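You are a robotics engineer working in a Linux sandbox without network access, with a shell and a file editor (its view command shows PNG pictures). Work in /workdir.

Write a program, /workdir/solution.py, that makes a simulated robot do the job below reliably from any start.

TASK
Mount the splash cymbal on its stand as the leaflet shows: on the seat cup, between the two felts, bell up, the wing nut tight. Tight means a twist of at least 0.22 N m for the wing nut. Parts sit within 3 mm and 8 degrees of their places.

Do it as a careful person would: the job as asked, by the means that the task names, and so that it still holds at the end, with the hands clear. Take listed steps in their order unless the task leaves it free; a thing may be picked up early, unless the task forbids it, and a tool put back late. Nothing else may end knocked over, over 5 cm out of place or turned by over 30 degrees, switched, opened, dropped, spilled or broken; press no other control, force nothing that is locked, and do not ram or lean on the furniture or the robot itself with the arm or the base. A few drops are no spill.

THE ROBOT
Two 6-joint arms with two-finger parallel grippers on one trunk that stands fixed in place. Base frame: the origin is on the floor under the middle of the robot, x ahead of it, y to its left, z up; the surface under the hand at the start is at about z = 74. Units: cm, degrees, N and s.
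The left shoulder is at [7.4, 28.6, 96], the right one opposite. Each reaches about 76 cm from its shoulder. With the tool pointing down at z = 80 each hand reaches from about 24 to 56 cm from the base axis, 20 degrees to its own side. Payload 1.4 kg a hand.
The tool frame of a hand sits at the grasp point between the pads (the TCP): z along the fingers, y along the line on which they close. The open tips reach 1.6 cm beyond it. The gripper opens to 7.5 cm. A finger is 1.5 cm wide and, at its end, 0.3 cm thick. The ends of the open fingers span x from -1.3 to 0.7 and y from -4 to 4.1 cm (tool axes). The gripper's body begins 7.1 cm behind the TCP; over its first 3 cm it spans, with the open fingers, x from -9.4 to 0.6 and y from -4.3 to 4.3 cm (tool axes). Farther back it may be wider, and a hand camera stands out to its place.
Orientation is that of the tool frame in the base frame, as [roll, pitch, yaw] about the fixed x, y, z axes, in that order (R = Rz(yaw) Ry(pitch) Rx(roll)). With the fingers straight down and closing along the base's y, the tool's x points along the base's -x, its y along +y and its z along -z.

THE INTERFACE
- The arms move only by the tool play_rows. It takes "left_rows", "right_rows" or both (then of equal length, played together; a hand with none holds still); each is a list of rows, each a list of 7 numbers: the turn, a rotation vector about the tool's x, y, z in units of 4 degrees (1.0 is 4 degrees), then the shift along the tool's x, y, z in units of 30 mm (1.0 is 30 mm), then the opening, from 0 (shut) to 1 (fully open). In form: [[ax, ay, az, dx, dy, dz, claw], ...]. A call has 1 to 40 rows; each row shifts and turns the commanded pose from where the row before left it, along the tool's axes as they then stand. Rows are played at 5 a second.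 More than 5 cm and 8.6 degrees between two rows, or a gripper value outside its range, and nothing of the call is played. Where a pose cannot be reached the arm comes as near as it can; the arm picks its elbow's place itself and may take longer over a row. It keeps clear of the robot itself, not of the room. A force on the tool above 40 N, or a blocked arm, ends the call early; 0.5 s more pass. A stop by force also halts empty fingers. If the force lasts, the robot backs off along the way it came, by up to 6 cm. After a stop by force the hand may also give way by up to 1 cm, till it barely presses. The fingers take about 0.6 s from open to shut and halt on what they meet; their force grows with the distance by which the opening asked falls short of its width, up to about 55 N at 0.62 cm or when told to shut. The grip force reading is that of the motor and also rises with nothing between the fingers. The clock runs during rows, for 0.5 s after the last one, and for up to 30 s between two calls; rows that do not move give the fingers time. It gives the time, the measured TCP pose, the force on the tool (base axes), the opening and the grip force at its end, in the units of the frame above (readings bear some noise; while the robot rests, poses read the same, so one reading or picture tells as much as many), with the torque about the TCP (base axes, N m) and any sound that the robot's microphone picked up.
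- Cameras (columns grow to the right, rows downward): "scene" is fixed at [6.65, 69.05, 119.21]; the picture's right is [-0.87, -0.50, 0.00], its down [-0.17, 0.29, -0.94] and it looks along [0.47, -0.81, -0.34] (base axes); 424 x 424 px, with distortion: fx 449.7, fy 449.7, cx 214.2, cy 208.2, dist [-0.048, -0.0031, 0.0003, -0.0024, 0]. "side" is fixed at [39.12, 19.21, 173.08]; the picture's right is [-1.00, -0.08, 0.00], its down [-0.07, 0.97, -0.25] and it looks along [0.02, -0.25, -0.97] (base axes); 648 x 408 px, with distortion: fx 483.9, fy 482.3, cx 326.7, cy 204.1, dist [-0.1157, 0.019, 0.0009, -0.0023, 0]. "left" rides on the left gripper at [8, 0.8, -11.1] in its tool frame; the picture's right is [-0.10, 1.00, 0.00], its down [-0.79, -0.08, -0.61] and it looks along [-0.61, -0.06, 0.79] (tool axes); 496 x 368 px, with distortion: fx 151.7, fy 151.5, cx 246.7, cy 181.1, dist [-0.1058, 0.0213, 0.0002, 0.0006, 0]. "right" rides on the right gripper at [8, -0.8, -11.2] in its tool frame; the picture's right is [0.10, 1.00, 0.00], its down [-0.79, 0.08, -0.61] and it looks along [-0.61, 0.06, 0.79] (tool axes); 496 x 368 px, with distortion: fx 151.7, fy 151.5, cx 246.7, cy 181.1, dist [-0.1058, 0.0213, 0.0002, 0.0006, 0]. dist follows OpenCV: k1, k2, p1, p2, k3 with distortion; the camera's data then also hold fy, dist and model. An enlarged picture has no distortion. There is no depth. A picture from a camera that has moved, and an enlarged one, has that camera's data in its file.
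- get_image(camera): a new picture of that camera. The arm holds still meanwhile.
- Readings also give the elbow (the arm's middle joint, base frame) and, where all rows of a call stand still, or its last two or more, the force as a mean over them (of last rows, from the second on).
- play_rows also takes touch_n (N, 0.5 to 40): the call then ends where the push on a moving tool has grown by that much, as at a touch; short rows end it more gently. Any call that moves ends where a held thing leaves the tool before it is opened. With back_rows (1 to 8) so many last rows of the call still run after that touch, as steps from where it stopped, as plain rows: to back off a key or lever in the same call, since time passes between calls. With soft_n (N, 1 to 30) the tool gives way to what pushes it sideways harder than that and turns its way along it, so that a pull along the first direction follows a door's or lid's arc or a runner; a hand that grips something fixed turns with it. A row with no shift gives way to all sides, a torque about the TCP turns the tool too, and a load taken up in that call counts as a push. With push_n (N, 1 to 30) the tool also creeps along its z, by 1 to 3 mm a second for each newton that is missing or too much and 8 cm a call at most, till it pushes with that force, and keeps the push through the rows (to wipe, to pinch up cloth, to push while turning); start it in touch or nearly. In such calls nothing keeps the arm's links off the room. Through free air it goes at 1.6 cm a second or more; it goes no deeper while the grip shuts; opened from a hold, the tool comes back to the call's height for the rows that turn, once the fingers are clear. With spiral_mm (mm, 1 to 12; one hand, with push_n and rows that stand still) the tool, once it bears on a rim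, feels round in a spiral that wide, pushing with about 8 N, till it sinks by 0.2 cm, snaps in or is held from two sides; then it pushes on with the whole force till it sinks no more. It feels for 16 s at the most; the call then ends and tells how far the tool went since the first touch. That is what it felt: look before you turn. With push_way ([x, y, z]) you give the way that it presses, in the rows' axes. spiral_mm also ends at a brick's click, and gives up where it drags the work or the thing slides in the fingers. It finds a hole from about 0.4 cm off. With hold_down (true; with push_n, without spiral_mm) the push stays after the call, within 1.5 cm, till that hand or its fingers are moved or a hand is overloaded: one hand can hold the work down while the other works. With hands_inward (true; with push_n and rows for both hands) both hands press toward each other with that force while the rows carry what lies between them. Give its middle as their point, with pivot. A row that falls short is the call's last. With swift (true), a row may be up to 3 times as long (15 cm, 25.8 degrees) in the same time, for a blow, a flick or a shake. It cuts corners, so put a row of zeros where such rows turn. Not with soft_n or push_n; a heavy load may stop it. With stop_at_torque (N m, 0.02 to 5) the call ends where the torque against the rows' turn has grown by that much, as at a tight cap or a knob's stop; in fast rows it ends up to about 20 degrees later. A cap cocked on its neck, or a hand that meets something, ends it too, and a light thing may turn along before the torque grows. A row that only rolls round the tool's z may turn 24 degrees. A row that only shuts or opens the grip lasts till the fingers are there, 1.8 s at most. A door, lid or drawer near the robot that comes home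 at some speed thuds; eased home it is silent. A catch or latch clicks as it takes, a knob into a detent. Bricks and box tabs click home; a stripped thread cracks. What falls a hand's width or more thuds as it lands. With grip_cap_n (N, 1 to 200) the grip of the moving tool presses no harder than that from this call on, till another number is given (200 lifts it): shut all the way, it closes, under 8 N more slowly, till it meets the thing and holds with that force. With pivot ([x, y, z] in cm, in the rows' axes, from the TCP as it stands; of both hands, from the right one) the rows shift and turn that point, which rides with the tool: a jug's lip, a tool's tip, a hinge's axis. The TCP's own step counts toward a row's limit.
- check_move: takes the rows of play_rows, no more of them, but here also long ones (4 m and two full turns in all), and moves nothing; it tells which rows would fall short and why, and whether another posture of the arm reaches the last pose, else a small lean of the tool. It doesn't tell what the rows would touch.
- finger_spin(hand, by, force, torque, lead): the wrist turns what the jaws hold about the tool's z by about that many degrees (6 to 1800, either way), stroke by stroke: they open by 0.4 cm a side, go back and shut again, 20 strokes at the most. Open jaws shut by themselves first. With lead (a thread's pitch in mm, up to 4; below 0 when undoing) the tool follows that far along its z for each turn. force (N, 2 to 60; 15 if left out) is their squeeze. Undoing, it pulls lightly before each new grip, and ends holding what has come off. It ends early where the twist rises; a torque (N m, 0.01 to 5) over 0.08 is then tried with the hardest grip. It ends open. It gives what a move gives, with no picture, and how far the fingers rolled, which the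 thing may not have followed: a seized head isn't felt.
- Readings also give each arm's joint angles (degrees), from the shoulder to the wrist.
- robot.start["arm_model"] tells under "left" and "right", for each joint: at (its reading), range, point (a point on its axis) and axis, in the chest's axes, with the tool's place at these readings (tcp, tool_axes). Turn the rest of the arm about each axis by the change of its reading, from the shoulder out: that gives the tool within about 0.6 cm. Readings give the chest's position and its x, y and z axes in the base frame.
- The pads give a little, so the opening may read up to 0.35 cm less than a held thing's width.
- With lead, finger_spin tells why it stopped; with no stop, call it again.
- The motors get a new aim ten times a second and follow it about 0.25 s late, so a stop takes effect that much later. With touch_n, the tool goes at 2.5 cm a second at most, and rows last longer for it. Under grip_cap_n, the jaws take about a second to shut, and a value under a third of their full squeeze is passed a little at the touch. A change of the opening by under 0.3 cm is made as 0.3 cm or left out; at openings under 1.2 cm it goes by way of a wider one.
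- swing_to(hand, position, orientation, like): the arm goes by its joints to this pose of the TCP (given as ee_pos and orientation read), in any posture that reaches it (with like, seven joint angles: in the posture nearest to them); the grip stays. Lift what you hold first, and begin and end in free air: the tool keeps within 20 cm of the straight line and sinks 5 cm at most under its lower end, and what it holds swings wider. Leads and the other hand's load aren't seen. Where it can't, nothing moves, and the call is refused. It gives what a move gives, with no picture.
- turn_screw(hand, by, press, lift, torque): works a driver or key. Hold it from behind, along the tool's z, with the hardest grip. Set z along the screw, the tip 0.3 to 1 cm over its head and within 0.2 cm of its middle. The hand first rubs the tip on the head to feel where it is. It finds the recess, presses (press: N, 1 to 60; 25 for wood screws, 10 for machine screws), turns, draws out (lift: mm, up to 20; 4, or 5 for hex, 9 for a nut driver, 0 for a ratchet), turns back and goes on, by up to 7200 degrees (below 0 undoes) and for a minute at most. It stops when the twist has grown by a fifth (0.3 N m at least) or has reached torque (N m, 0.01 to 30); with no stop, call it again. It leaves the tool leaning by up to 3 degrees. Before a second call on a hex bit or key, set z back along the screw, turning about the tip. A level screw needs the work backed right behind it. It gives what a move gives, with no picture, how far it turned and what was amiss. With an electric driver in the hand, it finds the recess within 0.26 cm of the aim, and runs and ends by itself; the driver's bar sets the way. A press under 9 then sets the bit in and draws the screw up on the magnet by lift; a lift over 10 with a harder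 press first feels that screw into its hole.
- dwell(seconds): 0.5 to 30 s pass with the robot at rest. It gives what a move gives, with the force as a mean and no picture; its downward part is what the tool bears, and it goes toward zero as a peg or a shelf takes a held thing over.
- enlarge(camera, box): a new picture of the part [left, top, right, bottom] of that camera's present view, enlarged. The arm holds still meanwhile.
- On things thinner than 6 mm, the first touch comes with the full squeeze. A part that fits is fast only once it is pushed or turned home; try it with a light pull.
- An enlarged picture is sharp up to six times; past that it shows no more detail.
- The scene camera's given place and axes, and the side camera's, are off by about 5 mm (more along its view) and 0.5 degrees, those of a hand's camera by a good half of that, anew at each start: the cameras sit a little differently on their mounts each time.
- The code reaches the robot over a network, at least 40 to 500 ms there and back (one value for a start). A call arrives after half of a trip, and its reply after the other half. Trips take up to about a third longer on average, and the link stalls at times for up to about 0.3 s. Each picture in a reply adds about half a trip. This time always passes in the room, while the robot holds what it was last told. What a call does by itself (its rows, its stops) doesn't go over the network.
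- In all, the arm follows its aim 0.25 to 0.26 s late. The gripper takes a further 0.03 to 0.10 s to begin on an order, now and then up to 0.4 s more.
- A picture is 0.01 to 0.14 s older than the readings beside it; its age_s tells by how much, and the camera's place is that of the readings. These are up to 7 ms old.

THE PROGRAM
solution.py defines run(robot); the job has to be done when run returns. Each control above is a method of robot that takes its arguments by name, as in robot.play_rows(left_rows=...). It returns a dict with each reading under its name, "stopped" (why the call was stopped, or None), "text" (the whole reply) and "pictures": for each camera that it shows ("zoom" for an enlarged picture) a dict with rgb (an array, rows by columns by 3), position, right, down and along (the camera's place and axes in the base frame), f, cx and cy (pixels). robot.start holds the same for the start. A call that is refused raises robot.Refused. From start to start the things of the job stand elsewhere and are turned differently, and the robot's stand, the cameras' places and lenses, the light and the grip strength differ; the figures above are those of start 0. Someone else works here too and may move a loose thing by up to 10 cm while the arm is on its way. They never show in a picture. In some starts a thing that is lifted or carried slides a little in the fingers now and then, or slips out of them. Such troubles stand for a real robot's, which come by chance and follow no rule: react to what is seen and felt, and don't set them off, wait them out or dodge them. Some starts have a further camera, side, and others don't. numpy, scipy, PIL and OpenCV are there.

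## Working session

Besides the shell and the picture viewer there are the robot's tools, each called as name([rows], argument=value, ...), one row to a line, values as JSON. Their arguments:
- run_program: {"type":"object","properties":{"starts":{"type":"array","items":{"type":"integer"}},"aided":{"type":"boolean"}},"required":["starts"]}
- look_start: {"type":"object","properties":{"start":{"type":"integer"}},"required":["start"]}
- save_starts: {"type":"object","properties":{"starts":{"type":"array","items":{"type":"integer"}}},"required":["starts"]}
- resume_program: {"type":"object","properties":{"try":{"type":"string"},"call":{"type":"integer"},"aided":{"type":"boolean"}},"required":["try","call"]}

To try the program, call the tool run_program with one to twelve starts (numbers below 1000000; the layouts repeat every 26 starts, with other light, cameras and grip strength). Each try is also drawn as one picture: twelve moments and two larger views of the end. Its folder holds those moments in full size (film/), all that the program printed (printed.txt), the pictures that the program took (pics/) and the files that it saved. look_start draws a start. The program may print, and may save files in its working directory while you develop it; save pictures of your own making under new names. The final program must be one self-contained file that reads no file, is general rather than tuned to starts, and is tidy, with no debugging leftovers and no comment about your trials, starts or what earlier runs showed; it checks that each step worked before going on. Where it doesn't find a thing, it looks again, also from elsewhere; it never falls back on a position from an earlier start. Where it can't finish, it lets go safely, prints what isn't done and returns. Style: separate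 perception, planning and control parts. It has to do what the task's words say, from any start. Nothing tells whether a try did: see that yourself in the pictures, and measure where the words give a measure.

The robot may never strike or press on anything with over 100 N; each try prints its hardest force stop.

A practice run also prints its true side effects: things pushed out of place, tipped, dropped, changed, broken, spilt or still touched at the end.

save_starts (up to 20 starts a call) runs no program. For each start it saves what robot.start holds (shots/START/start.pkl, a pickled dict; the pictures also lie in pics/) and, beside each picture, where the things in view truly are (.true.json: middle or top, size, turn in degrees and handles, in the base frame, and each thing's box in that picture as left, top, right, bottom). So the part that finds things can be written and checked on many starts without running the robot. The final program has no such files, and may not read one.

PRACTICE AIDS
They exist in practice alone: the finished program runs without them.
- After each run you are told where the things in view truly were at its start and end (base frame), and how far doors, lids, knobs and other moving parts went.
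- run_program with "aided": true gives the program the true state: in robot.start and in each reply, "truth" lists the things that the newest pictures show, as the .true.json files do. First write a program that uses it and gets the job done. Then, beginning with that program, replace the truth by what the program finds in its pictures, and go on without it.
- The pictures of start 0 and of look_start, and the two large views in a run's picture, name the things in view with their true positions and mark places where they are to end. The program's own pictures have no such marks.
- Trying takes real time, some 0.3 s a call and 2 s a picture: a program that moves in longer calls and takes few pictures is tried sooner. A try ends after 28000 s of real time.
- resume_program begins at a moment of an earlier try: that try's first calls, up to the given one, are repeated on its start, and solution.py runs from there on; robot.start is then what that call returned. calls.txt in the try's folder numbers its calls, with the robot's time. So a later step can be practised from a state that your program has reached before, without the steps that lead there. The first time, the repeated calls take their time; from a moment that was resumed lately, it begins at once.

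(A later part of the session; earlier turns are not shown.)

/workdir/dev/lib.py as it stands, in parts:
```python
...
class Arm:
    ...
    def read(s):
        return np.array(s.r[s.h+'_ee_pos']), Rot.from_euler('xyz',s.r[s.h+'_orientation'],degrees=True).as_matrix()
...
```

```bash
cd /workdir && ls && ls dev && wc -l src/*.py && cp -r src dev/src_078 && ls runs | tail -8
```

```text
dev
pics
runs
shots
solution.py
src
start0
__pycache__
ba.py
ba2.py
ba22.pkl
build.py
core.py
core2.py
cymreach.py
dbg.py
dims.py
ed.py
err.py
err2.py
err3.py
fing.py
holdreach.py
kin.py
lib.py
lib2.py
mont.py
ov.py
reach.py
reg0.py
res.sh
shapes.py
solution_074.py
src_028
src_029
src_032
src_039
src_047
src_052
src_055
src_070
src_073
src_074
src_old
swreach.py
t.py
t_base.py
t_body.py
t_body2.py
t_col.py
t_cy.py
t_drift.py
t_flip.py
t_fr.py
t_fr2.py
t_hit.py
t_miss.py
t_miss2.py
t_nutmap.py
t_peg.py
t_plan.py
t_right.py
t_scoop.py
t_scoop2.py
t_shift.py
t_sink.py
t_sp.py
t_spots.py
t_swivel.py
t_trunk.py
t_trunk2.py
vis.py
x_base.py
x_bell.py
x_body.py
x_cdrop.py
x_cfg.py
x_cup.py
x_cym.py
x_cym2.py
x_cymview.py
x_drop.py
x_felt.py
x_find.py
x_last.py
x_motion.py
x_nut.py
x_nutup.py
x_off.py
x_phase.py
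x_rec.py
x_res.py
x_right.py
x_rub.py
x_short.py
x_state.py
x_top.py
x_trunk.py
x_turn.py
x_turn2.py
  106 src/a_geometry.py
  271 src/b_shapes.py
  172 src/c_fitting.py
  345 src/d_scene.py
  396 src/e_planning.py
  250 src/f_arm.py
  377 src/g_job.py
 1917 total
076_start1
076_start16
076_start2
076_start20
076_start21
076_start24
077_start20
078_start20
```

```bash
cd /workdir && cat src/g_job.py
```

```text
# ======================================================================================
# Control: the job
# ======================================================================================

class Job:
    ATTEMPTS = 12
    ASKEW = 10  # degrees by which the grip may be out of square with the wings
    TIGHT = 0.4  # N m beyond the joints' friction, well over the 0.22 N m asked for
    LIGHT, FIRM = 3.0, 14.0  # N on the nut; the firm push keeps the loose stand from turning along
    SURVEYS = [(30, 18, 99, -10, 18), (34, 22, 103, -15, 28), (26, 24, 101, -20, 12)]  # left hand; azimuth, lean

    def __init__(self, robot):
        self.arms = [Arm(robot, "right"), Arm(robot, "left")]
        self.scene = Scene(self.arms)
        self.planner = Planner(self.scene)
        self.surveyed = self.tight = False
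        self.twists = []  # readings while the nut runs free
        self.strained = 0  # degrees turned against nearly the full twist

    def do(self):
        self.persevere(self.survey)
        for part in self.scene.parts[:-1]:
            self.persevere(self.mount, part)
        self.persevere(self.fasten, self.scene.parts[-1])

    def leave(self):
        """Take the hands away; a part for which no good place is found is set down on what lies below it."""
        try:
            self.persevere(self.withdraw)
        finally:
            for arm in self.arms:
                if arm.load:
                    arm.touch_down()
                    self.back_off(arm, arm.load)

    def persevere(self, step, *arguments):
        for attempt in range(self.ATTEMPTS):
            self.planner.scatter = 0.7 * max(attempt - 2, 0)
            try:
                self.let_go()
                return step(*arguments)
            except Setback as setback:
                print(f"Setback: {setback}.")
        raise Impasse("too many setbacks")

    def withdraw(self):
        for arm in self.inner_first() if self.surveyed else ():
            self.go(arm, self.planner.rest(arm))

    def undone(self):
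        steps = [f"the {part.kind.name} is not mounted" for part in self.scene.parts if not part.mounted]
        return steps + ["the wing nut is not tight"] * (not self.tight)

    # Getting about and finding things

    def go(self, arm, pose):
        for q in self.planner.route(arm, pose):
            arm.travel(q)

    def inner_first(self):
        return sorted(self.arms, key=lambda arm: arm.sign * (arm.pose.p - self.scene.board.pose.p)[1])

    def make_way(self, arm, place):
        """Send the other arm to its post, or to rest if this one is to work on its side."""
        other = self.scene.other(arm)
        self.go(other, self.planner.rest(other) if self.planner.across(arm, place) else self.planner.post(other))

    def survey(self):
        scene = self.scene
        for x, y, z, azimuth, lean in self.SURVEYS:
            for arm in self.inner_first():
                arm.travel(arm.joints_for([Pose([x, y * arm.sign, z], leaning(azimuth * arm.sign, lean))])[0][0])
            views = {arm: wide_view(arm) for arm in self.arms}
            for arm, view in views.items():
                if not arm.calibrated:
                    calibrate_camera(arm, view)
            if all(arm.calibrated for arm in self.arms) and scene.find_board(list(views.values())):
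                break
        else:
            raise Setback("the board was not found")
        self.surveyed = True
        for part in sorted([scene.stand, *scene.parts], key=lambda part: "brass dark red edge".index(part.kind.look)):
            for arm in self.arms[::-1] if part.kind is CYMBAL else self.arms:
                if scene.find(part, arm, views[arm]):
                    break
        felts = [part for part in scene.parts if part.kind is FELT]
        if all(felt.known for felt in felts):
            nearer_first = sorted((felt.pose for felt in felts), key=lambda pose: length(pose.p - scene.board.pose.p))
            for felt, pose in zip(felts, nearer_first):
                felt.pose = pose
                scene.note(felt)

    def seek(self, part):
        """Look from one place after another for a part that is not known; on the rod first."""
        scene = self.scene
        if part.handled and not part.known:
            for arm in self.inner_first():
                self.go(arm, self.planner.post(arm))
            scene.find_on_rod(part, self.arms)
            self.check_stand()
            for arm in self.arms:
                if not part.known:
                    scene.find(part, arm, scene.look(arm))
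        for arm, pose in () if part.known else self.planner.viewpoints(part):
            self.go(arm, pose)
            if scene.find(part, arm, scene.look(arm)):
                break
        if not part.known:
            raise Setback(f"the {part.kind.name} was not found")

    def check_stand(self):
        if not self.scene.stand.known:
            raise Setback("the stand is not where it was")

    # Taking and putting down

    def fetch(self, part):
        """Take a part and lift it; gives the arm that holds it."""
        options = self.planner.takings(part)
        if not options and (part.kind is CYMBAL or self.scene.under_cymbal(part)):
            (self.drag if part.kind is CYMBAL else self.uncover)(part)
            options = self.planner.takings(part)
        kind, part.known = part.kind, bool(options)
        arm, pose = self.planner.cheapest(options, f"the {kind.name} cannot be gripped")
        offset = part.pose.inv() @ pose
        self.make_way(arm, part.hold)
        arm.grip(part.grip.opening)
        self.go(arm, way_in(part, pose)[0])
        wide = self.scene.look(arm)
        self.check_stand()
        if not self.scene.confirm(part, arm, wide):
            self.scene.find(part, arm, wide)
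            raise Setback(f"the {kind.name} is not where it was")
        pose = part.pose @ offset
        for waypoint in way_in(part, pose)[1:]:
            arm.settle(waypoint, 0.15)
        if not arm.take(part):
            self.back_off(arm, part)
            raise Setback(f"the grip missed the {kind.name}")
        arm.move(arm.pose.shifted((4 + max(BOARD_Z - part.points()[:, 2].min(), 0)) * UP))
        return arm

    def drag(self, part):
        """Slide a cymbal that lies flat to where its rim juts out."""
        if part.pose.tilt() > 15:
            return
        arm, poses = self.planner.dragging(part)
        self.make_way(arm, part.hold)
        arm.grip(BELL_WIDTH)
        self.go(arm, poses[0].shifted(4 * UP))
        self.scene.look(arm)
        arm.settle(poses[0].shifted(1.2 * UP), 0.15)
        arm.trace([pose.shifted(-0.8 * UP) for pose in poses[:1] * 2 + poses], free=False)
        arm.move(poses[-1].shifted(4 * UP), free=False)
        part.known = False
        self.seek(part)

    def uncover(self, part):
        """Take the cymbal off to get at a part that lies under it, and put it back."""
        covers = [other for other in self.scene.parts[2:] if other.mounted]
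        for other in *covers[::-1], part:
            self.persevere(self.set_aside, other)
        for other in covers:
            self.persevere(self.mount, other)

    def set_aside(self, part):
        self.seek(self.scene.stand)
        self.seek(part)
        self.put_down(self.fetch(part))

    def back_off(self, arm, part):
        """Open the fingers and take them off the part."""
        if arm.load:
            arm.unload()
        arm.grip(part.grip.opening)
        for waypoint in way_out(part, arm.pose):
            arm.move(waypoint)

    def put_down(self, arm):
        """Stand the held part on a free spot."""
        part = arm.load
        options = self.planner.setting_down(arm, part, arm.pose, part.pose)
        pose, = self.planner.cheapest(options, f"the {part.kind.name} cannot be put down")
        self.make_way(arm, self.planner.free_spot(part))
        self.go(arm, pose.shifted(4 * UP))
        self.scene.look(arm)
        arm.settle(pose.shifted(UP), 0.15)
        arm.move(pose.shifted(-0.15 * UP), free=False)
        part.origin = part.middle
        self.back_off(arm, part)
        arm.move(arm.pose.shifted(4 * UP))
        self.scene.find(part, arm, self.scene.look(arm))

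    def let_go(self):
        """Free both hands after a setback."""
        for arm in self.arms:
            part = arm.load
            if part and (part.mounted or not part.known):
                arm.relax()
                self.back_off(arm, part)
            elif part:
                lift = self.scene.on_rod(ROD_TOP + 1.5)[2] - part.hole[2]
                if lift > 0 and length((part.hole - self.scene.stand.pose.p)[:2]) < 2:
                    arm.move(arm.pose.shifted(lift * UP), free=False)
                self.put_down(arm)

    # Putting a part on the rod

    def mount(self, part):
        """Put a part on the rod; one that lies awkwardly is first stood up in the open."""
        for _ in range(4):
            self.seek(self.scene.stand)
            self.seek(part)
            if part.mounted:
                return
            arm = self.fetch(part)
            if part.grip.depth:
                self.thread(arm, part)
                self.back_off(arm, part)
                return self.check_seat(part, self.arms)
            self.put_down(arm)
        raise Setback(f"the {part.kind.name} does not stay upright")

    def holding(self, arm, height):
        """The pose that holds the load with its hole at a height over the rod's top."""
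        return offering(arm.load, arm.pose, arm.load.pose, self.scene.on_rod(ROD_TOP + height))

    def measure(self, arm):
        """Where the hole of the load is, from the rod's top."""
        part = arm.load
        seen = self.scene.gauge(part, self.arms) >= GLIMPSED
        self.check_stand()
        if not seen:
            raise Setback(f"the {part.kind.name} is not seen in the fingers")
        return part.hole - self.scene.on_rod(ROD_TOP)

    def thread(self, arm, part):
        """Bring the held part over the rod and down on it."""
        other = self.scene.other(arm)
        self.go(arm, self.planner.threading(arm, part, arm.pose, part.pose)[0])
        self.go(other, self.planner.post(other))
        self.measure(arm)
        for _ in range(6):
            self.go(arm, self.planner.threading(arm, part, arm.pose, part.pose)[0])
            if self.centre(arm) and self.lower(arm) and (part.kind is not NUT or self.engage(arm)):
                part.mounted = True
                return
            arm.move(self.holding(arm, 1.5), free=False)
        raise Setback(f"the {part.kind.name} does not go on the rod")

    def centre(self, arm):
        """Bring the load's hole just over the rod, coming from above; tells whether it got there."""
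        for tolerance in 0.15, 0.15, 0.18, 0.22:
            arm.settle(self.holding(arm, 1.2), 0.08)
            arm.move(self.holding(arm, 0.5))
            if length(self.measure(arm)[:2]) < tolerance and arm.load.pose.tilt() < 3 + arm.load.grip.dip:
                return True
        return False

    def lower(self, arm):
        """Let the load down the rod in steps; tells whether it got all the way."""
        depth = arm.load.grip.depth
        if not all(self.sink(arm, height) for height in np.linspace(0.1, -depth, int(depth / 0.7) + 2)):
            return False
        miss = self.measure(arm)
        return length(miss[:2]) < 0.32 + 0.1 * depth and miss[2] < 0.7 - depth

    def sink(self, arm, height):
        """Let the load down to a height; where it catches, it is rubbed to and fro till it drops in."""
        goal, slant = self.holding(arm, height), bearing(arm.load.pose.R[:, 2])
        arm.move(goal, free=False)
        for angle in 0, 90, 45, 135, 20, 110:
            if arm.pose.p[2] - goal.p[2] < 0.5:
                break
            sweep = np.outer(0.85 * np.sin(np.linspace(0, 2 * np.pi, 17)[1:]), yawed(slant + angle)[:, 0])
            arm.trace([goal.shifted(aside) for aside in sweep], free=False)
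        return arm.pose.p[2] - goal.p[2] < 0.5

    def check_seat(self, part, arms):
        self.scene.find_on_rod(part, arms)
        self.check_stand()
        if not part.mounted:
            raise Setback(f"the {part.kind.name} is not on its seat")

    # Screwing the nut on

    def fasten(self, nut):
        self.mount(nut)
        self.scene.note(self.scene.stand)
        arm, lean, middle, half = self.planner.strokes(nut)
        other = self.scene.other(arm)
        self.go(other, self.planner.rest(other))
        arm.grip(arm.OPENING)
        self.go(arm, astride(nut, middle, lean).shifted(2.5 * UP))
        self.check_seat(nut, [arm])
        arm.move(astride(nut, middle, lean))
        for _ in range(40):
            if self.stroke(arm, nut, lean, middle, half):
                break
        else:
            raise Setback("the wing nut does not get tight")
        self.swing(arm, nut, middle, lean)
        self.back_off(arm, nut)
        self.check_seat(nut, [arm])
        if nut.pose.p[2] > self.scene.on_rod(nut.seat + 0.3)[2]:
            raise Setback("the wing nut sticks before it meets the felt")
        self.tight = True

    def engage(self, arm):
        """Turn the held nut onto the thread; tells whether it then resists a light pull."""
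        middle, half = self.planner.swivel(arm, [arm.pose, *way_out(arm.load, arm.pose)], arm.load.pose.p)
        self.screw(arm, min(half - middle, 110))
        height = arm.pose.p[2]
        arm.move(arm.pose.shifted(0.9 * UP), free=False)
        caught = arm.pose.p[2] - height < 0.5
        arm.relax()
        return caught

    @staticmethod
    def swing(arm, nut, azimuth, lean):
        """Take the open hand round the nut."""
        now = bearing(arm.pose.R[:, 2])
        arm.trace([astride(nut, now + s * (azimuth - now), lean) for s in arm.easing(abs(azimuth - now) / 8)])

    def stroke(self, arm, nut, lean, middle, half):
        """Swing back, grip the nut by its hub or its wing tips and turn it on; tells whether it is tight.

        A stroke keeps to the middle of the swivel unless it would then be too short to drive the wings.
        """
        high = middle + half
        self.swing(arm, nut, high - (high - bearing(nut.pose.R[:, 0])) % 90, lean)
        self.check_seat(nut, [arm])
        start = min(high + self.ASKEW - (high + self.ASKEW - bearing(nut.pose.R[:, 0])) % 90, high)
        end = np.clip(start - 65, middle - half, middle - 45)
        arm.settle(astride(nut, start, lean), 0.15, 2)
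        arm.grip(0)
        tight = False
        if min(abs(arm.width - 2 * radius) for radius in (HUB_RADIUS, NUT.radius)) < 0.4:
            arm.load = nut
            tight = self.screw(arm, start - end)
            arm.unload()
        arm.grip(arm.OPENING)
        return tight

    def screw(self, arm, angle):
        """Turn the held nut clockwise by an angle at the most; tells whether it has got tight.

        The hand pushes down on it, and sideways against any creep of the loose stand.
        """
        nut, stand = arm.load, self.scene.stand
        start, point = arm.pose, nut.hold
        pull = np.clip(30 * (stand.origin - stand.middle), -3, 3) * nut.mounted
        idle = np.median(self.twists + [0.05] * 3)
        near = nut.pose.p[2] < self.scene.on_rod(nut.seat + 0.3)[2]
        turned = push = twist = 0
        while turned < angle and twist < self.TIGHT and self.strained < 30:
            step = min(np.clip((self.TIGHT - twist) / 0.025, 5, 15), angle - turned) if push else 0
            pushes = np.linspace(push, self.FIRM if near or twist > 0.12 else max(push, self.LIGHT), 4)[1:]
            angles = np.linspace(turned, turned + step, 4)[1:]
            arm.press([start.turned(yawed(-a), point) for a in angles], point, pull - np.outer(pushes, UP))
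            turned, push, twist = turned + step, pushes[-1], arm.reading("torque")[2] - idle
            if step and not near:
                self.twists.append(twist + idle)
            self.strained += step * (near and twist > 0.75 * self.TIGHT)
        arm.relax()
        return twist >= self.TIGHT or self.strained >= 30


def run(robot):
    job = Job(robot)
    for step in job.do, job.leave:
        try:
            step()
        except Exception as trouble:  # whatever ends the job, the hands still have to let go
            print(f"Stopped: {trouble}.")
    print("Not done: " + ", ".join(job.undone()) + "." if job.undone() else "The cymbal is mounted.")
```

```bash
cd /workdir && cat dev/build.py && python3 dev/build.py dbg && python3 -c "import ast;ast.parse(open('solution.py').read())" && cat dev/dbg.py | head -150
```

```text
import sys,glob
src=''.join(open(f).read() for f in sorted(glob.glob('/workdir/src/*.py')))
open('/workdir/dev/core2.py','w').write(src)
for extra in sys.argv[1:]: src+='\n'+open(f'/workdir/dev/{extra}.py').read()
open('/workdir/solution.py','w').write(src.rstrip()+'\n')
compile(src,'solution.py','exec')
# ---- development harness ----
import pickle, sys, os
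np.set_printoptions(precision=2,suppress=True,linewidth=170)
import builtins
LOGF=open('log.txt','a',buffering=1)
def print(*a):
    builtins.print(*a,file=LOGF)
    t=' '.join(map(str,a))
    if t.startswith(('Setback','Stopped','Not done','The cymbal','   !!','>')) or LOUD: builtins.print(t.replace('; the commanded pose is now the measured one','')[:190])
LOUD=False
class Spy:
    def __init__(s,robot): s.r=robot; s.start=robot.start; s.n=0; s.truth={}; s.Refused=robot.Refused; s.note(robot.start)
    def note(s,r):
        seen={}
        for t in r.get('truth') or []: seen.setdefault(t['name'],[]).append(t)
        s.truth.update(seen)
    def __getattr__(s,k):
        if k.startswith('__') or k=='r': raise AttributeError(k)
        f=getattr(s.r,k)
        def g(**kw):
            r=f(**kw); s.n+=1; s.note(r)
            if k not in('get_image','enlarge'):
                extra=[l for l in r['text'].split('\n') if l and not l.startswith(('time_s','left_','right_','chest','right joints','left joints','stops so far')) and 'stops so far' not in l]
                if extra or r['stopped']: print('   !!',s.n,str(extra)[:300])
            return r
        return g
    def __getstate__(s): return dict(n=s.n,truth=s.truth)
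    def __setstate__(s,d): s.__dict__.update(d)
    def T(s,name): return ' '.join(f"{t['centre']} yaw{t['yaw']} tilt{t['tilt']}" for t in s.truth.get(name,[]))
def overlay(view, traces, scale=2):
    im = cv2.resize((255*(view.rgb[..., ::-1]/255)**.75).astype(np.uint8), None, fx=scale, fy=scale, interpolation=cv2.INTER_CUBIC)
    for t in traces:
        if t.view is not view: continue
        for u, g in zip(t.uv, getattr(t, 'good', np.ones(len(t.uv), bool))):
            cv2.circle(im, (int(((u[0] + .5) * scale - .5) * 16), int(((u[1] + .5) * scale - .5) * 16)), 7, (0, 255, 0) if g else (255, 0, 255), -1, cv2.LINE_AA, 4)
    return im
LAST=[]; NSAVE=[0]
_refine=refine
def refine(*a,**k):
    r=_refine(*a,**k); LAST[:]=r[0]; return r
def shot(tag,views=None,traces=None):
    traces=LAST if traces is None else traces
    views=views or list({id(t.view):t.view for t in traces}.values())
    os.makedirs('ov',exist_ok=True)
    for v in views:
        NSAVE[0]+=1; cv2.imwrite(f'ov/{NSAVE[0]:03d}_{tag}.jpg',overlay(v,traces),[1,90])
Pose.__repr__=lambda s:f'{s.p} t{np.degrees(np.arcsin(s.R[:2,2]))}'
def state(a,tag=''):
    print(f'#{a.robot.n}',tag,a.side[0],a.pose.p,'lag',a.aim.p-a.read_pose().p,'F',a.reading('wrist_force'),'T',a.reading('torque'),'w',a.width,a.reading('grasp_force'))
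class Pk(pickle.Pickler):
    def reducer_override(s,o):
        if isinstance(o,Kind): return (eval,('__import__("builtins").DEVG["%s"]'%{'stand':'STAND','seat cup':'CUP','felt':'FELT','cymbal':'CYMBAL','wing nut':'NUT'}[o.name],))
        if isinstance(o,type) and globals().get(o.__name__) is o: return (eval,('__import__("builtins").DEVG["%s"]'%o.__name__,))
        return NotImplemented
import builtins; builtins.DEVG=globals()
def save(obj,spy,tag):
    for a in obj.arms: a.reply={k:v for k,v in a.reply.items() if k!='pictures'}
    Pk(open(f'state_{spy.n}_{tag}.pkl','wb')).dump(obj); print('saved',spy.n,tag)
def load(path,robot):
    obj=pickle.load(open(path,'rb')); spy=obj.arms[0].robot; spy.r=robot; spy.start=robot.start; spy.Refused=robot.Refused
    return obj,spy

NAMES={'seat cup':'seat cup','wing nut':'wing nut','felt':'cymbal felt','cymbal':'splash cymbal','stand':'cymbal stand'}
SPY=[None]
def al(P): return f'az{bearing(P.R[:,2]):.0f} l{np.degrees(np.arccos(-P.R[2,2])):.0f}'
def log(*a): print(f'#{SPY[0].n}',*a)
def tru(p):
    T=SPY[0].truth.get(NAMES[p.kind.name])
    if not T: return ''
    t=min(T,key=lambda t:length(np.array(t['centre'])-p.middle)); return f"| truth {t['centre']} y{t['yaw']} t{t['tilt']}"
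def hook(cls,name,after=None,before=None):
    f=getattr(cls,name)
    def g(*a,**k):
        c=before(*a,**k) if before else None
        r=f(*a,**k)
        if after: after(r,c,*a,**k)
        return r
    setattr(cls,name,g)
BEST=[0]
hook(Scene,'best_of',lambda r,c,*a:BEST.__setitem__(0,r))
def _find(r,c,s,p,a,w): log('find',p.kind.name,a.side[0],r,f'{BEST[0]:.2f}',*[t.tint() for t in LAST if t.thing is p],p.middle,f't{p.pose.tilt():.0f} y{bearing(p.pose.R[:,0]):.0f}',tru(p)); shot('find_'+p.kind.name,traces=s.traces([LAST[0].view],[p]) if LAST else []); (not r) and shot('findwide',[w],[])
hook(Scene,'find',_find)
hook(Scene,'find_board',lambda r,c,s,v:(log('board',r,s.board.pose.p,f'{bearing(s.board.pose.R[:,0]):.1f} {agreement(LAST):.2f}'),shot('board')))
def _look(r,c,s,a):
    b,t=agreement(LAST,s.board),agreement(LAST,s.stand); d=a.pose.minus(c)
    if b<.62 or t<.4 or length(d[:3])>.5 or VERB: log('look',a.side[0],f'board {b:.2f} stand {t:.2f} d',d[:3],np.degrees(d[3:])); shot('look',[r])
hook(Scene,'look',_look,lambda s,a:a.pose)
hook(Scene,'confirm',lambda r,c,s,p,a,w:(log('confirm',p.kind.name,a.side[0],al(a.pose),r,f'{agreement(LAST):.2f}',p.pose.p-c.p,f't{p.pose.tilt():.0f}',[t.tint() for t in LAST]),shot('confirm')),lambda s,p,a,w:p.pose)
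def _gauge(r,c,s,p,arms,groups=None):
    log('gauge',p.kind.name,r>=GLIMPSED,f'{agreement(LAST,p):.2f} rod {agreement(LAST,s.stand):.2f} hole',p.hole-s.on_rod(ROD_TOP),f't{p.pose.tilt():.1f} y{bearing(p.pose.R[:,0]):.0f} d',p.pose.p-c.p,tru(p),'tint',*[t.tint() for t in LAST if t.thing is p])
    if len(arms)>1 or agreement(LAST,p)<.6 or VERB: shot('gauge',[v for v in {id(t.view):t.view for t in LAST}.values() if v.f[0]>160])
hook(Scene,'gauge',_gauge,lambda s,p,*a:p.pose)
hook(Arm,'take',lambda r,c,a,p:log('take',r,'w',a.width,'F',a.reading('wrist_force'),'off',c),lambda a,p:a.pose.into(p.hold)-p.grip.pad)
hook(Job,'lower',lambda r,c,j,a:log('lower',r,al(a.pose),'F',a.reading('wrist_force'),'w',a.width))
hook(Job,'sink',lambda r,c,j,a,h:SPY[0].n-c>1 and log('sink',f'{h:.1f}',SPY[0].n-c,r),lambda j,a,h:SPY[0].n)
hook(Job,'engage',lambda r,c,j,a:log('engage',r,RISE))
TW=[]; RISE=[0]
hook(Arm,'move',lambda r,c,a,*x,**k:RISE.__setitem__(0,round(float(a.pose.p[2]-c),2)),lambda a,*x,**k:a.pose.p[2])
hook(Arm,'press',lambda r,c,a,*x:TW.append((a.reading('torque')[2],*a.reading('wrist_force'))))
def _screw(r,c,j,a,g):
    T=np.array(TW); log('screw',a.side[0],r,c,'->',al(a.pose),'w',a.width,'T',T[:,0],'Fz',T[-1,3],f'lat {length(T[:,1:3]).max():.1f}',SPY[0].T('cymbal stand'),'drift',(j.scene.stand.middle-j.scene.stand.origin)[:2]); TW.clear()
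hook(Job,'screw',_screw,lambda j,a,g:al(a.pose))
def _step(j,step,*a):
    if SAVE: save(j,SPY[0],step.__name__+(str(j.scene.parts.index(a[0])) if a else ''))
hook(Job,'persevere',None,_step)
FL=[]
hook(Arm,'follow',lambda r,c,a,path,free=True:FL.append(dict(n=SPY[0].n,side=a.side,q0=c[0],aim0=c[1],x=c[2],path=np.array(path),aim=a.aim_q,q=a.q,dir=a.direction,free=free,J=a.chain.frames(a.q)[2][0],load=a.load and a.load.kind.name,F=a.reading('wrist_force'),T=a.reading('torque'))),lambda a,*x,**k:(a.q,a.aim_q,a.friction.centre.copy()))
def peek(a,tag,x=None):
    w=wide_view(a); p=a.load; v=close_view(a,w,a.pose.out([0,0,1]),3.6); shot(tag,[v],[Trace(v,p,[a.hand])] if p else [])
def _lifted(a,c,j,p):
    if p.grip is not p.kind.grip: peek(a,'lifted'); log('lifted',a.width,tru(p))
hook(Job,'fetch',_lifted)
def _bo(j,a,k):
    if a.load and a.load.known and a.pose.p[2]<80: peek(a,'down'); log('down',al(a.pose),a.width,a.load.middle,f't{a.load.pose.tilt():.0f}',tru(a.load),a.reading('wrist_force'))
hook(Job,'back_off',None,_bo)
def _lg(j):
    for a in j.arms:
        if a.load and not a.load.known:
            wide_view(a); [wide_view(o) for o in j.arms if o is not a]
            print('> lost',a.load.kind.name,'at',a.load.middle,'w',a.width,'from',a.load.origin,'stand',j.scene.stand.pose.p[:2],'now',SPY[0].T(NAMES[a.load.kind.name]))
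hook(Job,'let_go',None,_lg)
VERB=False; SAVE=True
_run=run
def run(robot):
    SPY[0]=Spy(robot); _run(SPY[0]); pickle.dump(FL,open('follow.pkl','wb')); log('end',SPY[0].r.dwell(seconds=.5)['time_s'])
def resume(robot,path):
    job,SPY[0]=load(path,robot); return job
def _ov(r,c,s,p,v):
    holes = Thing(CYMBAL_HOLE, p.pose), Thing(CYMBAL_HOLE, p.pose @ OVERTURNED)
    print('orient',r,np.array([search(hole, spread(0.15, 0), [Trace(v, hole, s.cover(p))], 100) for hole in holes]),f't{c.tilt():.0f} t{p.pose.tilt():.0f}',p.middle,tru(p))
hook(Scene,'orient',_ov,lambda s,p,v:p.pose)
def _stroke(j,a,nut,*x):
    if SAVE and nut.pose.p[2]<j.scene.on_rod(nut.seat+.12)[2]: j.args=(j.arms.index(a),*x); save(j,SPY[0],'stroke')
    STROKES[0]+=1
    if STROKES[0]>50: raise Impasse('dev cap')
STROKES=[0]
hook(Job,'stroke',None,_stroke)
def _route(f):
    def g(s,a,P):
        try: return f(s,a,P)
        except Setback as e: log('route failed',a.side,a.pose.p,al(a.pose),'->',P.p,al(P),a.width); raise
    return g
Planner.route=_route(Planner.route)
```

```bash
cd /workdir && cat src/e_planning.py
```

```text
# ======================================================================================
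# Planning
# ======================================================================================

LYING = 55  # the tilt from which a part has to be stood up


class Setback(Exception):
    """A step did not work out."""


class Impasse(Exception):
    """A step did not work out however often it was tried."""


class Chain:
    """Forward and inverse kinematics of one arm, for many postures at once."""
    JOINTS = [0, 1, 3, 4, 5, 6]
    STRETCHED = 23  # the elbow's angle at which the arm is all but straight

    def __init__(self, start, side):
        model = start["arm_model"][side]
        chest = Pose(start["chest position"], np.array(start["chest axes"]).T)
        self.home = np.radians(model["at"])[self.JOINTS]
        self.low, self.high = np.radians(model["range"])[self.JOINTS].T
        self.low[2] = np.radians(self.STRETCHED)
        self.points = chest.out(model["point"])[self.JOINTS]
        self.axes = unit(np.array(model["axis"]) @ chest.R.T)[self.JOINTS]
        self.tool = Pose(chest.out(model["tcp"]), turn(turn_of(chest.R @ np.array(model["tool_axes"]).T)))

    def frames(self, q):
        """Tool position, tool axes, Jacobian and joint places for each row of q."""
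        q = np.atleast_2d(q)
        R, t = np.tile(np.eye(3), (len(q), 1, 1)), np.zeros((len(q), 3))
        points, axes = [], []
        for point, axis, angle in zip(self.points, self.axes, (q - self.home).T):
            points.append(R @ point + t)
            axes.append(R @ axis)
            R = R @ turn(angle[:, None] * axis)
            t = points[-1] - R @ point
        p, points, axes = R @ self.tool.p + t, np.stack(points, 1), np.stack(axes, 1)
        jacobian = np.concatenate([np.cross(axes, p[:, None] - points), axes], 2).transpose(0, 2, 1)
        return p, R @ self.tool.R, jacobian, points

    def poses(self, q):
        return [Pose(p, R) for p, R in zip(*self.frames(q)[:2])]

    def solve(self, poses, seed):
        """Joint angles for each pose, and how far they fall short of it."""
        goal_p, goal_R = np.array([a.p for a in poses]), np.array([a.R for a in poses])
        q = np.broadcast_to(seed, (len(poses), 6)).copy()
        weight = np.array([1, 1, 1, 20, 20, 20.0])
        for _ in range(60):
            p, R, jacobian, _ = self.frames(q)
            miss = np.c_[goal_p - p, turn_of(goal_R @ R.transpose(0, 2, 1))] * weight
            if abs(miss).max() < 1e-4:
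                break
            Jt = jacobian.transpose(0, 2, 1) * weight
            step = np.linalg.solve(Jt @ Jt.transpose(0, 2, 1) + 0.05 * np.eye(6), Jt @ miss[..., None])[..., 0]
            q = np.clip(q + step / np.maximum(abs(step).max(1, keepdims=True) / 0.3, 1), self.low, self.high)
        return q, np.linalg.norm(miss, axis=1)

    def margin(self, q):
        """Degrees to the nearest joint limit; those of a stretched elbow gain little and count less."""
        return np.degrees(np.minimum((q - self.low) / [1, 1, 3, 1, 1, 1], self.high - q).min(-1))

    def links(self, q):
        """Points along the forearm and the wrist."""
        joints = self.frames(q)[3]
        return np.hstack([np.linspace(joints[:, i], joints[:, i + 1], n, axis=1) for i, n in ((2, 9), (3, 4), (4, 3))])

    def balls(self, q):
        """The same, with points in the hand."""
        p, R = self.frames(q)[:2]
        return np.hstack([self.links(q), p[:, None] + HAND_BALLS @ R.transpose(0, 2, 1)])


def way_in(part, pose):
    """The poses that lead to a grip; the first is the one to look from."""
    if part.kind is CYMBAL:
        out, ahead = part.outward(pose.p), pose.R[:, 2]
        return [pose.shifted(d) for d in (9 * UP - 4 * out - 2 * ahead, 7 * UP + 3.5 * out, 3.5 * out, 0)]
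    return [pose.shifted(height * upward(pose)) for height in (4, 1.2, 0)]


def way_out(part, pose):
    if part.kind is CYMBAL:
        return [pose.shifted(up * UP + 3.5 * part.outward(pose.p)) for up in (0, 3)]
    return [pose.shifted(0.8 * upward(pose) - 2.2 * pose.R[:, 2])]


def upward(hand):
    """The steepest way up along the faces of the fingers."""
    return unit(UP - hand.R[2, 1] * hand.R[:, 1])


def upright(hand, held, place):
    """The pose to which a hand has to go so that what it holds stands upright at a place."""
    return Pose(place, turn_between(held.R[:, 2], UP) @ held.R) @ held.inv() @ hand


def offering(part, hand, held, place):
    """The pose that holds a part ready for the rod, with its hole at a place."""
    pose = upright(hand, held, place - part.kind.hole * UP)
    return pose.turned(turn(unit(np.cross(UP, pose.R[:, 2])) * np.radians(part.grip.dip)), place)


def aimed(part, axes):
    """The poses with some given axes that aim at a part."""
    return [Pose(part.hold - R @ part.grip.pad, R) for R in axes]


def astride(nut, azimuth, lean):
    """The pose from which a nut on the rod is turned."""
    R = leaning(azimuth, lean)
    return Pose(nut.pose.out(1.4 * UP) - R @ NUT.grip.pad, R)


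class Planner:
    """Chooses hand poses that the arms reach and that keep clear of the scene."""
    CLEAR = 2.5  # room round a travelling hand
    EASY_REACH, ASIDE = 43, 21  # ahead of the robot and beside the stand, where a part can be gripped from any side
    DETOURS = [(0, 0), (5, 0), (11, 0), (18, 0), (0, 6), (6, 7), (13, 9), (21, 9)]  # up, back
    BOWS = list(product((8, 16, 24), (0, 10)))  # up, outward
    VIEWPOINTS = [(-16, 18, 24, -10, 18), (-5, 25, 20, -25, 25), (-20, 9, 22, 0, 12)]  # from the board; azimuth, lean

    def __init__(self, scene):
        self.scene = scene
        self.scatter = 0.0  # chance added to the costs, so that a choice that keeps failing is varied

    def cheapest(self, options, complaint):
        """The option with the least cost, which is its first entry; gives the other entries."""
        best = min(options, key=lambda option: option[0] + self.scatter * RANDOM.random(), default=None)
        if best is None:
            raise Setback(complaint)
        return best[1:]

    def margins(self, arm, poses):
        """Degrees to the nearest joint limit at each pose; below zero where the arm cannot take it."""
        q, short = arm.joints_for(poses)
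        return np.where((short < 0.02) & (self.link_room(arm, q) > 0.3), arm.chain.margin(q), -1)

    def link_room(self, arm, q):
        """The distance from the forearm and the wrist to the things, the table and the trunk, in each posture."""
        links = arm.chain.links(q)
        near = KDTree(self.scene.obstacles(arm.load)).query(links)[0]
        gaps = near, links[..., 2] - BOARD_Z, self.before_leaflet(links), TRUNK.distance(arm.chain.balls(q))
        return np.hstack(gaps).min(1) - LINK_RADIUS

    def arm_room(self, arm, solids, q):
        """The distance from an arm and the solids of its hand to the other arm, in each posture."""
        other = self.scene.other(arm)
        balls = other.chain.balls(other.q)[0]
        local = np.array([pose.into(balls) for pose in arm.bias.true_poses(q)])
        links = KDTree(balls).query(arm.chain.links(q))[0] - LINK_RADIUS
        return np.hstack([links] + [solid.distance(local) for solid in solids]).min(1) - LINK_RADIUS

    def before_leaflet(self, x):
        x = self.scene.board.pose.into(x)
        return LEAFLET_GAP + 0.5 * x[..., 2] - x[..., 0]

    def heights(self, solids, poses):
        corners = np.vstack([solid.points for solid in solids])
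        placed = np.array([pose.out(corners) for pose in poses])
        return (placed[..., 2] - self.scene.ground(placed)).min(1)

    def room(self, solids, poses, apart):
        """The distance from some solids to the leaflet and to all things but one, at each pose."""
        points, corners = self.scene.obstacles(apart), np.vstack([solid.points for solid in solids])
        leaflet = self.before_leaflet(np.array([pose.out(corners) for pose in poses])).min(1)
        local = np.array([pose.into(points) for pose in poses])
        return np.min([leaflet] + [solid.distance(local).min(1) for solid in solids], axis=0)

    def crowding(self, arm, legs):
        """By how much a route comes too near to anything; near its ends less room will do."""
        solids = hand_solids(arm.width) + [HAND_CAMERA]
        if arm.load:
            solids.append(Hull(arm.pose.into(arm.load.points())))
        path = np.vstack([np.linspace(a, b, int(np.degrees(abs(b - a).max()) / 3) + 2) for a, b in zip(legs, legs[1:])])
        poses = arm.bias.true_poses(path)
        room = np.min([self.room(solids, poses, arm.load), self.heights(solids, poses), self.link_room(arm, path),
                       self.arm_room(arm, solids, path)], axis=0)
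        way = np.r_[0, np.cumsum(length(np.diff([pose.p for pose in poses], axis=0)))]
        needed = np.minimum(room[0] + 0.1 * way, room[-1] + 0.1 * (way[-1] - way)) - 0.1
        return max((np.minimum(needed, self.CLEAR) - room).max(), 0)

    def route(self, arm, goal):
        """Postures that lead to a goal, where need be by way of points above or behind its ends or its middle.

        A load is rather lifted to its height first than carried up on a slant.
        """
        ends = []
        for pose in arm.pose, goal:
            backward = -unit(pose.R[:, 2] * [1, 1, 0])
            q, short = arm.joints_for([pose.shifted(up * UP + back * backward) for up, back in self.DETOURS])
            ends.append(q[short < 0.02])
        if short[0] >= 0.02:
            raise Setback(f"the {arm.side} arm does not reach its goal")
        middle = arm.bias.true_poses((arm.q + ends[1][:1]) / 2)[0]
        q, short = arm.joints_for([middle.shifted([0, out * arm.sign, up]) for up, out in self.BOWS])
        routes = [np.array([arm.q, a, b, ends[1][0]])
                  for a, b in product([arm.q, *ends[0], *q[short < 0.02]], ends[1])]
        efforts = [length(np.diff(legs, axis=0)).sum() for legs in routes]
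        if arm.load:
            efforts += 0.05 * np.maximum([goal.p[2] - arm.bias.true_poses(legs[1])[0].p[2] for legs in routes], 0)
        best, least = None, np.inf
        for i in np.argsort(efforts):
            if efforts[i] < least and (cost := efforts[i] + 3 * self.crowding(arm, routes[i])) < least:
                best, least = routes[i], cost
        if self.crowding(arm, best) > self.CLEAR - 0.5:
            raise Setback(f"the {arm.side} arm has no clear way")
        return [b for a, b in zip(best, best[1:]) if length(b - a) > 0.003]

    def swivel(self, arm, poses, centre):
        """The middle and the half width of the turns about a vertical axis that keep some poses in reach."""
        yaws = np.arange(0, 360, 5)
        margins = self.margins(arm, [pose.turned(yawed(yaw), centre) for yaw in yaws for pose in poses])
        blocked = yaws[margins.reshape(len(yaws), -1).min(1) < 3]
        gaps = np.diff(np.r_[blocked, blocked[0] + 360])
        return wrapped(blocked[gaps.argmax()] + gaps.max() / 2), gaps.max() / 2 - 5

    def threading(self, arm, part, hand, held):
        """The pose that holds a part over the rod, and the half width of the arm's swivel there.

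        It lies in the middle of the swivel; for the nut, at the end from which it is screwed on.
        """
        top = self.scene.on_rod(ROD_TOP)
        poses = [offering(part, hand, held, top + height * UP) for height in (2.2, -part.grip.depth)]
        middle, half = self.swivel(arm, poses, top)
        return poses[0].turned(yawed(middle + np.clip(half - 5, 0, 50) * (part.kind is NUT)), top), half

    def across(self, arm, place):
        """How far a place lies on the other arm's side of the stand."""
        return max(arm.sign * (self.scene.stand.pose.p - place)[1], 0)

    def grips(self, arm, part, poses):
        """Those poses in which an arm can close on a part, raised clear of the ground and each with its cost."""
        solids = hand_solids(part.grip.opening) + [HAND_CAMERA]
        lifts = np.maximum(0.2 - self.heights(solids, poses), 0)
        ways = [way_in(part, pose.shifted(lift * UP)) for pose, lift in zip(poses, lifts)]
        margins = np.min([self.margins(arm, stage) for stage in zip(*ways)], axis=0)
        remote = length(part.hold - arm.chain.points[0]) / 30 + np.sqrt(self.across(arm, part.origin) / 2.5)
        for way, lift, margin in zip(ways, lifts, margins):
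            if margin > 2 and lift < 0.5 and (room := self.room(solids, way, part).min()) > 0.15:
                yield 3 / np.sqrt(margin) + 2 * max(1.5 - room, 0) + remote + lift, way[-1]

    def takings(self, part):
        """Ways to take a part with the most useful grip that it allows where it lies; notes that grip."""
        kind, tilt = part.kind, part.pose.tilt()
        for part.grip, plan, suitable in ((kind.grip, self.grasps, tilt < LYING),
                                          (kind.by_faces, self.scoops, kind is CYMBAL),
                                          (kind.by_faces, self.rightings, kind is not CYMBAL and tilt > 30),
                                          (ANYHOW, self.snatches, kind is not CYMBAL)):
            if suitable and (options := list(plan(part))):
                return options
        part.grip = kind.grip
        return []

    def grasps(self, part):
        """Ways to take a part that stands or leans to the rod: cost, arm and pose."""
        kind, tilt = part.kind, turn_between(UP, part.pose.R[:, 2])
        azimuths = bearing(tilt.T @ part.pose.R[:, 0]) + np.array([-90, 90]) if kind is NUT else range(-180, 180, 10)
        frames = [np.eye(3)] if part.pose.tilt() < 6 else [tilt] if kind is CYMBAL else [tilt, np.eye(3)]
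        for arm, lean, frame in product(self.scene.arms, kind.leans, frames):
            axes = [frame @ leaning(azimuth, lean, kind.roll * arm.sign) for azimuth in azimuths]
            yield from self.deliveries(arm, part, self.grips(arm, part, aimed(part, axes)), 2 * len(frames) - 1)

    def scoops(self, part):
        """Ways to slip a finger under the rim of a fallen cymbal, where it stands off the ground."""
        rims = part.pose.out(circle(CYMBAL.radius, 0.07, 24))
        for arm, roll in product(self.scene.arms, (-90, 90)):
            poses = []
            for rim, skew, lean in product(rims, (-35, 0, 35), (70, 60, 45, 25)):
                R = leaning(bearing(part.pose.p - rim) + skew, lean, roll)
                poses.append(Pose(rim + R @ [0, np.sign(R[2, 1]) * part.grip.opening / 2, 0], R))
            grips = [(cost + 10 * (1 + pose.R[:, 2] @ part.outward(pose.p)), pose)
                     for cost, pose in self.grips(arm, part, poses)]
            yield from self.deliveries(arm, part, grips, 3)

    def deliveries(self, arm, part, grips, count):
        """The best few of some grips, with the cost of bringing the part to the rod added."""
        for cost, pose in sorted(grips, key=lambda grip: grip[0])[:count]:
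            over_rod, half = self.threading(arm, part, pose, part.gripped(pose))
            narrow = max((60 if part.kind is NUT else 25) - half, 0) / 10
            if half >= 0:
                yield cost + narrow + abs(180 - over_rod.tilt() - part.kind.leans[0]) / 15, arm, pose

    def rightings(self, part):
        """Ways to take a lying part by its faces and stand it up."""
        _, flank, axis = part.pose.R.T
        down = -flank * np.sign(flank[2]) if part.kind is NUT else unit(axis * axis[2] - UP)
        leans = np.radians(range(-20, 21, 10) if part.kind is NUT else range(-50, 51, 10))
        for arm, closing in product(self.scene.arms, (axis, -axis)):
            poses = aimed(part, [turn(axis * lean) @ np.c_[np.cross(closing, down), closing, down] for lean in leans])
            grips = [(cost + length(pose.R[:, 2] - down), pose) for cost, pose in self.grips(arm, part, poses)]
            yield from self.transfers(arm, part, grips)

    def snatches(self, part):
        """Ways to take a part anyhow and put it down elsewhere."""
        for arm, lean, sector in product(self.scene.arms, (10, 30, 42, 49), range(-180, 180, 60)):
            axes = [leaning(azimuth, lean) for azimuth in range(sector, sector + 60, 10)]
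            yield from self.transfers(arm, part, self.grips(arm, part, aimed(part, axes)))

    def transfers(self, arm, part, grips):
        """The best of some grips, with the cost of putting the part down added."""
        for cost, pose in sorted(grips, key=lambda grip: grip[0])[:1]:
            for ending in sorted(ending for ending, _ in self.setting_down(arm, part, pose, part.pose))[:1]:
                yield cost + ending, arm, pose

    def free_spot(self, part):
        """Where a part is put down: the cymbal on its peg, any other on the board, in the open and in easy reach."""
        if part.kind is CYMBAL:
            return self.scene.peg.pose.p + (PEG_HEIGHT + CYMBAL.hole) * UP
        spots = self.scene.board.pose.out(block(range(-7, 6), range(-24, 25), [0]))
        room = KDTree(self.scene.obstacles(part)[:, :2]).query(spots[:, :2])[0]
        y = self.scene.stand.pose.p[1]
        wish = [self.EASY_REACH, y + np.copysign(self.ASIDE, part.origin[1] - y), BOARD_Z]
        return spots[(length(spots - wish) + 4 * np.maximum(6 - room, 0)).argmin()]

    def placings(self, arm, part, hand, held):
        """Poses in which a held part touches its free spot, each with its cost.

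        One that leans a little falls upright by itself. One that cannot be stood up at once
        is laid with its top toward the robot, from where it can.
        """
        spot = self.free_spot(part)
        if part.kind is CYMBAL:
            yield from ((0, offering(part, hand, held, spot).turned(yawed(yaw), spot)) for yaw in range(0, 360, 5))
            return
        level = upright(hand, held, spot)
        dipping, outward = unit(np.cross(UP, level.R[:, 2])), unit((spot - arm.chain.points[0]) * [1, 1, 0])
        ways = [(abs(tilt) / 10 if abs(tilt) < LYING else 17, level.turned(turn(dipping * np.radians(tilt)), spot))
                for tilt in (*np.arange(-part.kind.steady, part.kind.steady + 1, 7.5), -115, -90, 90, 115)]
        ways.append((15 if held.tilt() < 150 else 30, hand.shifted(spot - held.p)))
        for (cost, pose), yaw in product(ways, range(0, 360, 15)):
            pose = pose.turned(yawed(yaw), spot)
            placed = Thing(part.solids, pose @ hand.inv() @ held)
            cost += (placed.pose.tilt() > LYING) * 4 * placed.pose.R[:, 2] @ outward
            yield cost, pose.shifted((spot[2] - placed.points()[:, 2].min()) * UP)

    def setting_down(self, arm, part, hand, held):
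        """Those placings that the arm can make, raised where the hand would meet the ground."""
        shut, opened = (hand_solids(width) + [HAND_CAMERA] for width in (part.grip.widths[1], part.grip.opening))
        costs, poses = zip(*self.placings(arm, part, hand, held))
        drops = np.maximum(-self.heights(shut, poses), 0)
        poses = [pose.shifted(drop * UP) for pose, drop in zip(poses, drops)]
        margins = np.minimum(*(self.margins(arm, [pose.shifted(up * UP) for pose in poses]) for up in (0, 4)))
        for pose, cost, margin, drop in zip(poses, costs, margins, drops):
            if margin > 2 and drop < 1 and (room := self.room(opened, [pose], part)[0]) > 0.15:
                yield cost + 3 / np.sqrt(margin) + 2 * max(1.5 - room, 0) + 6 * drop, pose

    def dragging(self, part):
        """The arm and the poses that slide a fallen cymbal by its bell, past the peg, to the board's end."""
        x, y, z = self.scene.board.pose.into(part.pose.p)
        goal = self.scene.board.pose.out([np.copysign(max(abs(x), 9.5), x), np.copysign(BOARD_HALF[1] - 2, y), z])
        options = []
        for arm, azimuth, lean in product(self.scene.arms, (-25, 0, 25), (10, 25, 40)):
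            R = leaning(azimuth, lean)
            poses = [Pose(place + 0.7 * UP - R @ [0.5, 0, 1.6], R) for place in np.linspace(part.pose.p, goal, 16)]
            margin = self.margins(arm, [poses[0].shifted(4 * UP), *poses]).min()
            if margin > 2 and self.room(hand_solids(BELL_WIDTH) + [HAND_CAMERA], poses, part).min() > 0.15:
                options.append((3 / np.sqrt(margin) + (abs(azimuth) + lean) / 50, arm, poses))
        return self.cheapest(options, "the cymbal is out of reach")

    def strokes(self, nut):
        """The arm and the lean with which the nut is best turned, and the middle and half width of their swivel.

        The swivel has to span a quarter turn and the way by which the fingers may slip round the hub.
        """
        options = []
        for arm, lean in product(self.scene.arms, (33, 40, 47)):
            pose = astride(nut, 0, lean)
            middle, half = self.swivel(arm, [pose.shifted(up * UP) for up in (-1.2, 0.2)], nut.pose.p)
            if half >= 50 and self.margins(arm, [astride(nut, middle, lean).shifted(3 * UP)])[0] > 2:
                cost = (lean - 33) ** 2 / 30 + max(70 - half, 0) / 10 + max(58 - half, 0) / 2
                options.append((cost, arm, lean, middle, min(half, 66)))
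        return self.cheapest(options, "the wing nut is out of reach")

    def post(self, arm):
        """From where a hand watches the other one work at the rod."""
        place = self.scene.on_rod(ROD_TOP) + [-2, 19 * arm.sign, 4]
        poses = [Pose(place, leaning(-15 * arm.sign, lean)) for lean in (28, 38, 48)]
        return poses[np.minimum(self.margins(arm, poses), 8).argmax()]

    def viewpoints(self, part):
        arms = sorted(self.scene.arms, key=lambda arm: length(arm.chain.points[0] - part.pose.p))
        for (x, y, z, azimuth, lean), arm in product(self.VIEWPOINTS, arms):
            pose = Pose(self.scene.board.pose.p + [x, y * arm.sign, z], leaning(azimuth * arm.sign, lean))
            if self.margins(arm, [pose])[0] > 2:
                yield arm, pose

    @staticmethod
    def rest(arm):
        return Pose([28, 36 * arm.sign, 100], leaning(0, 18))
```

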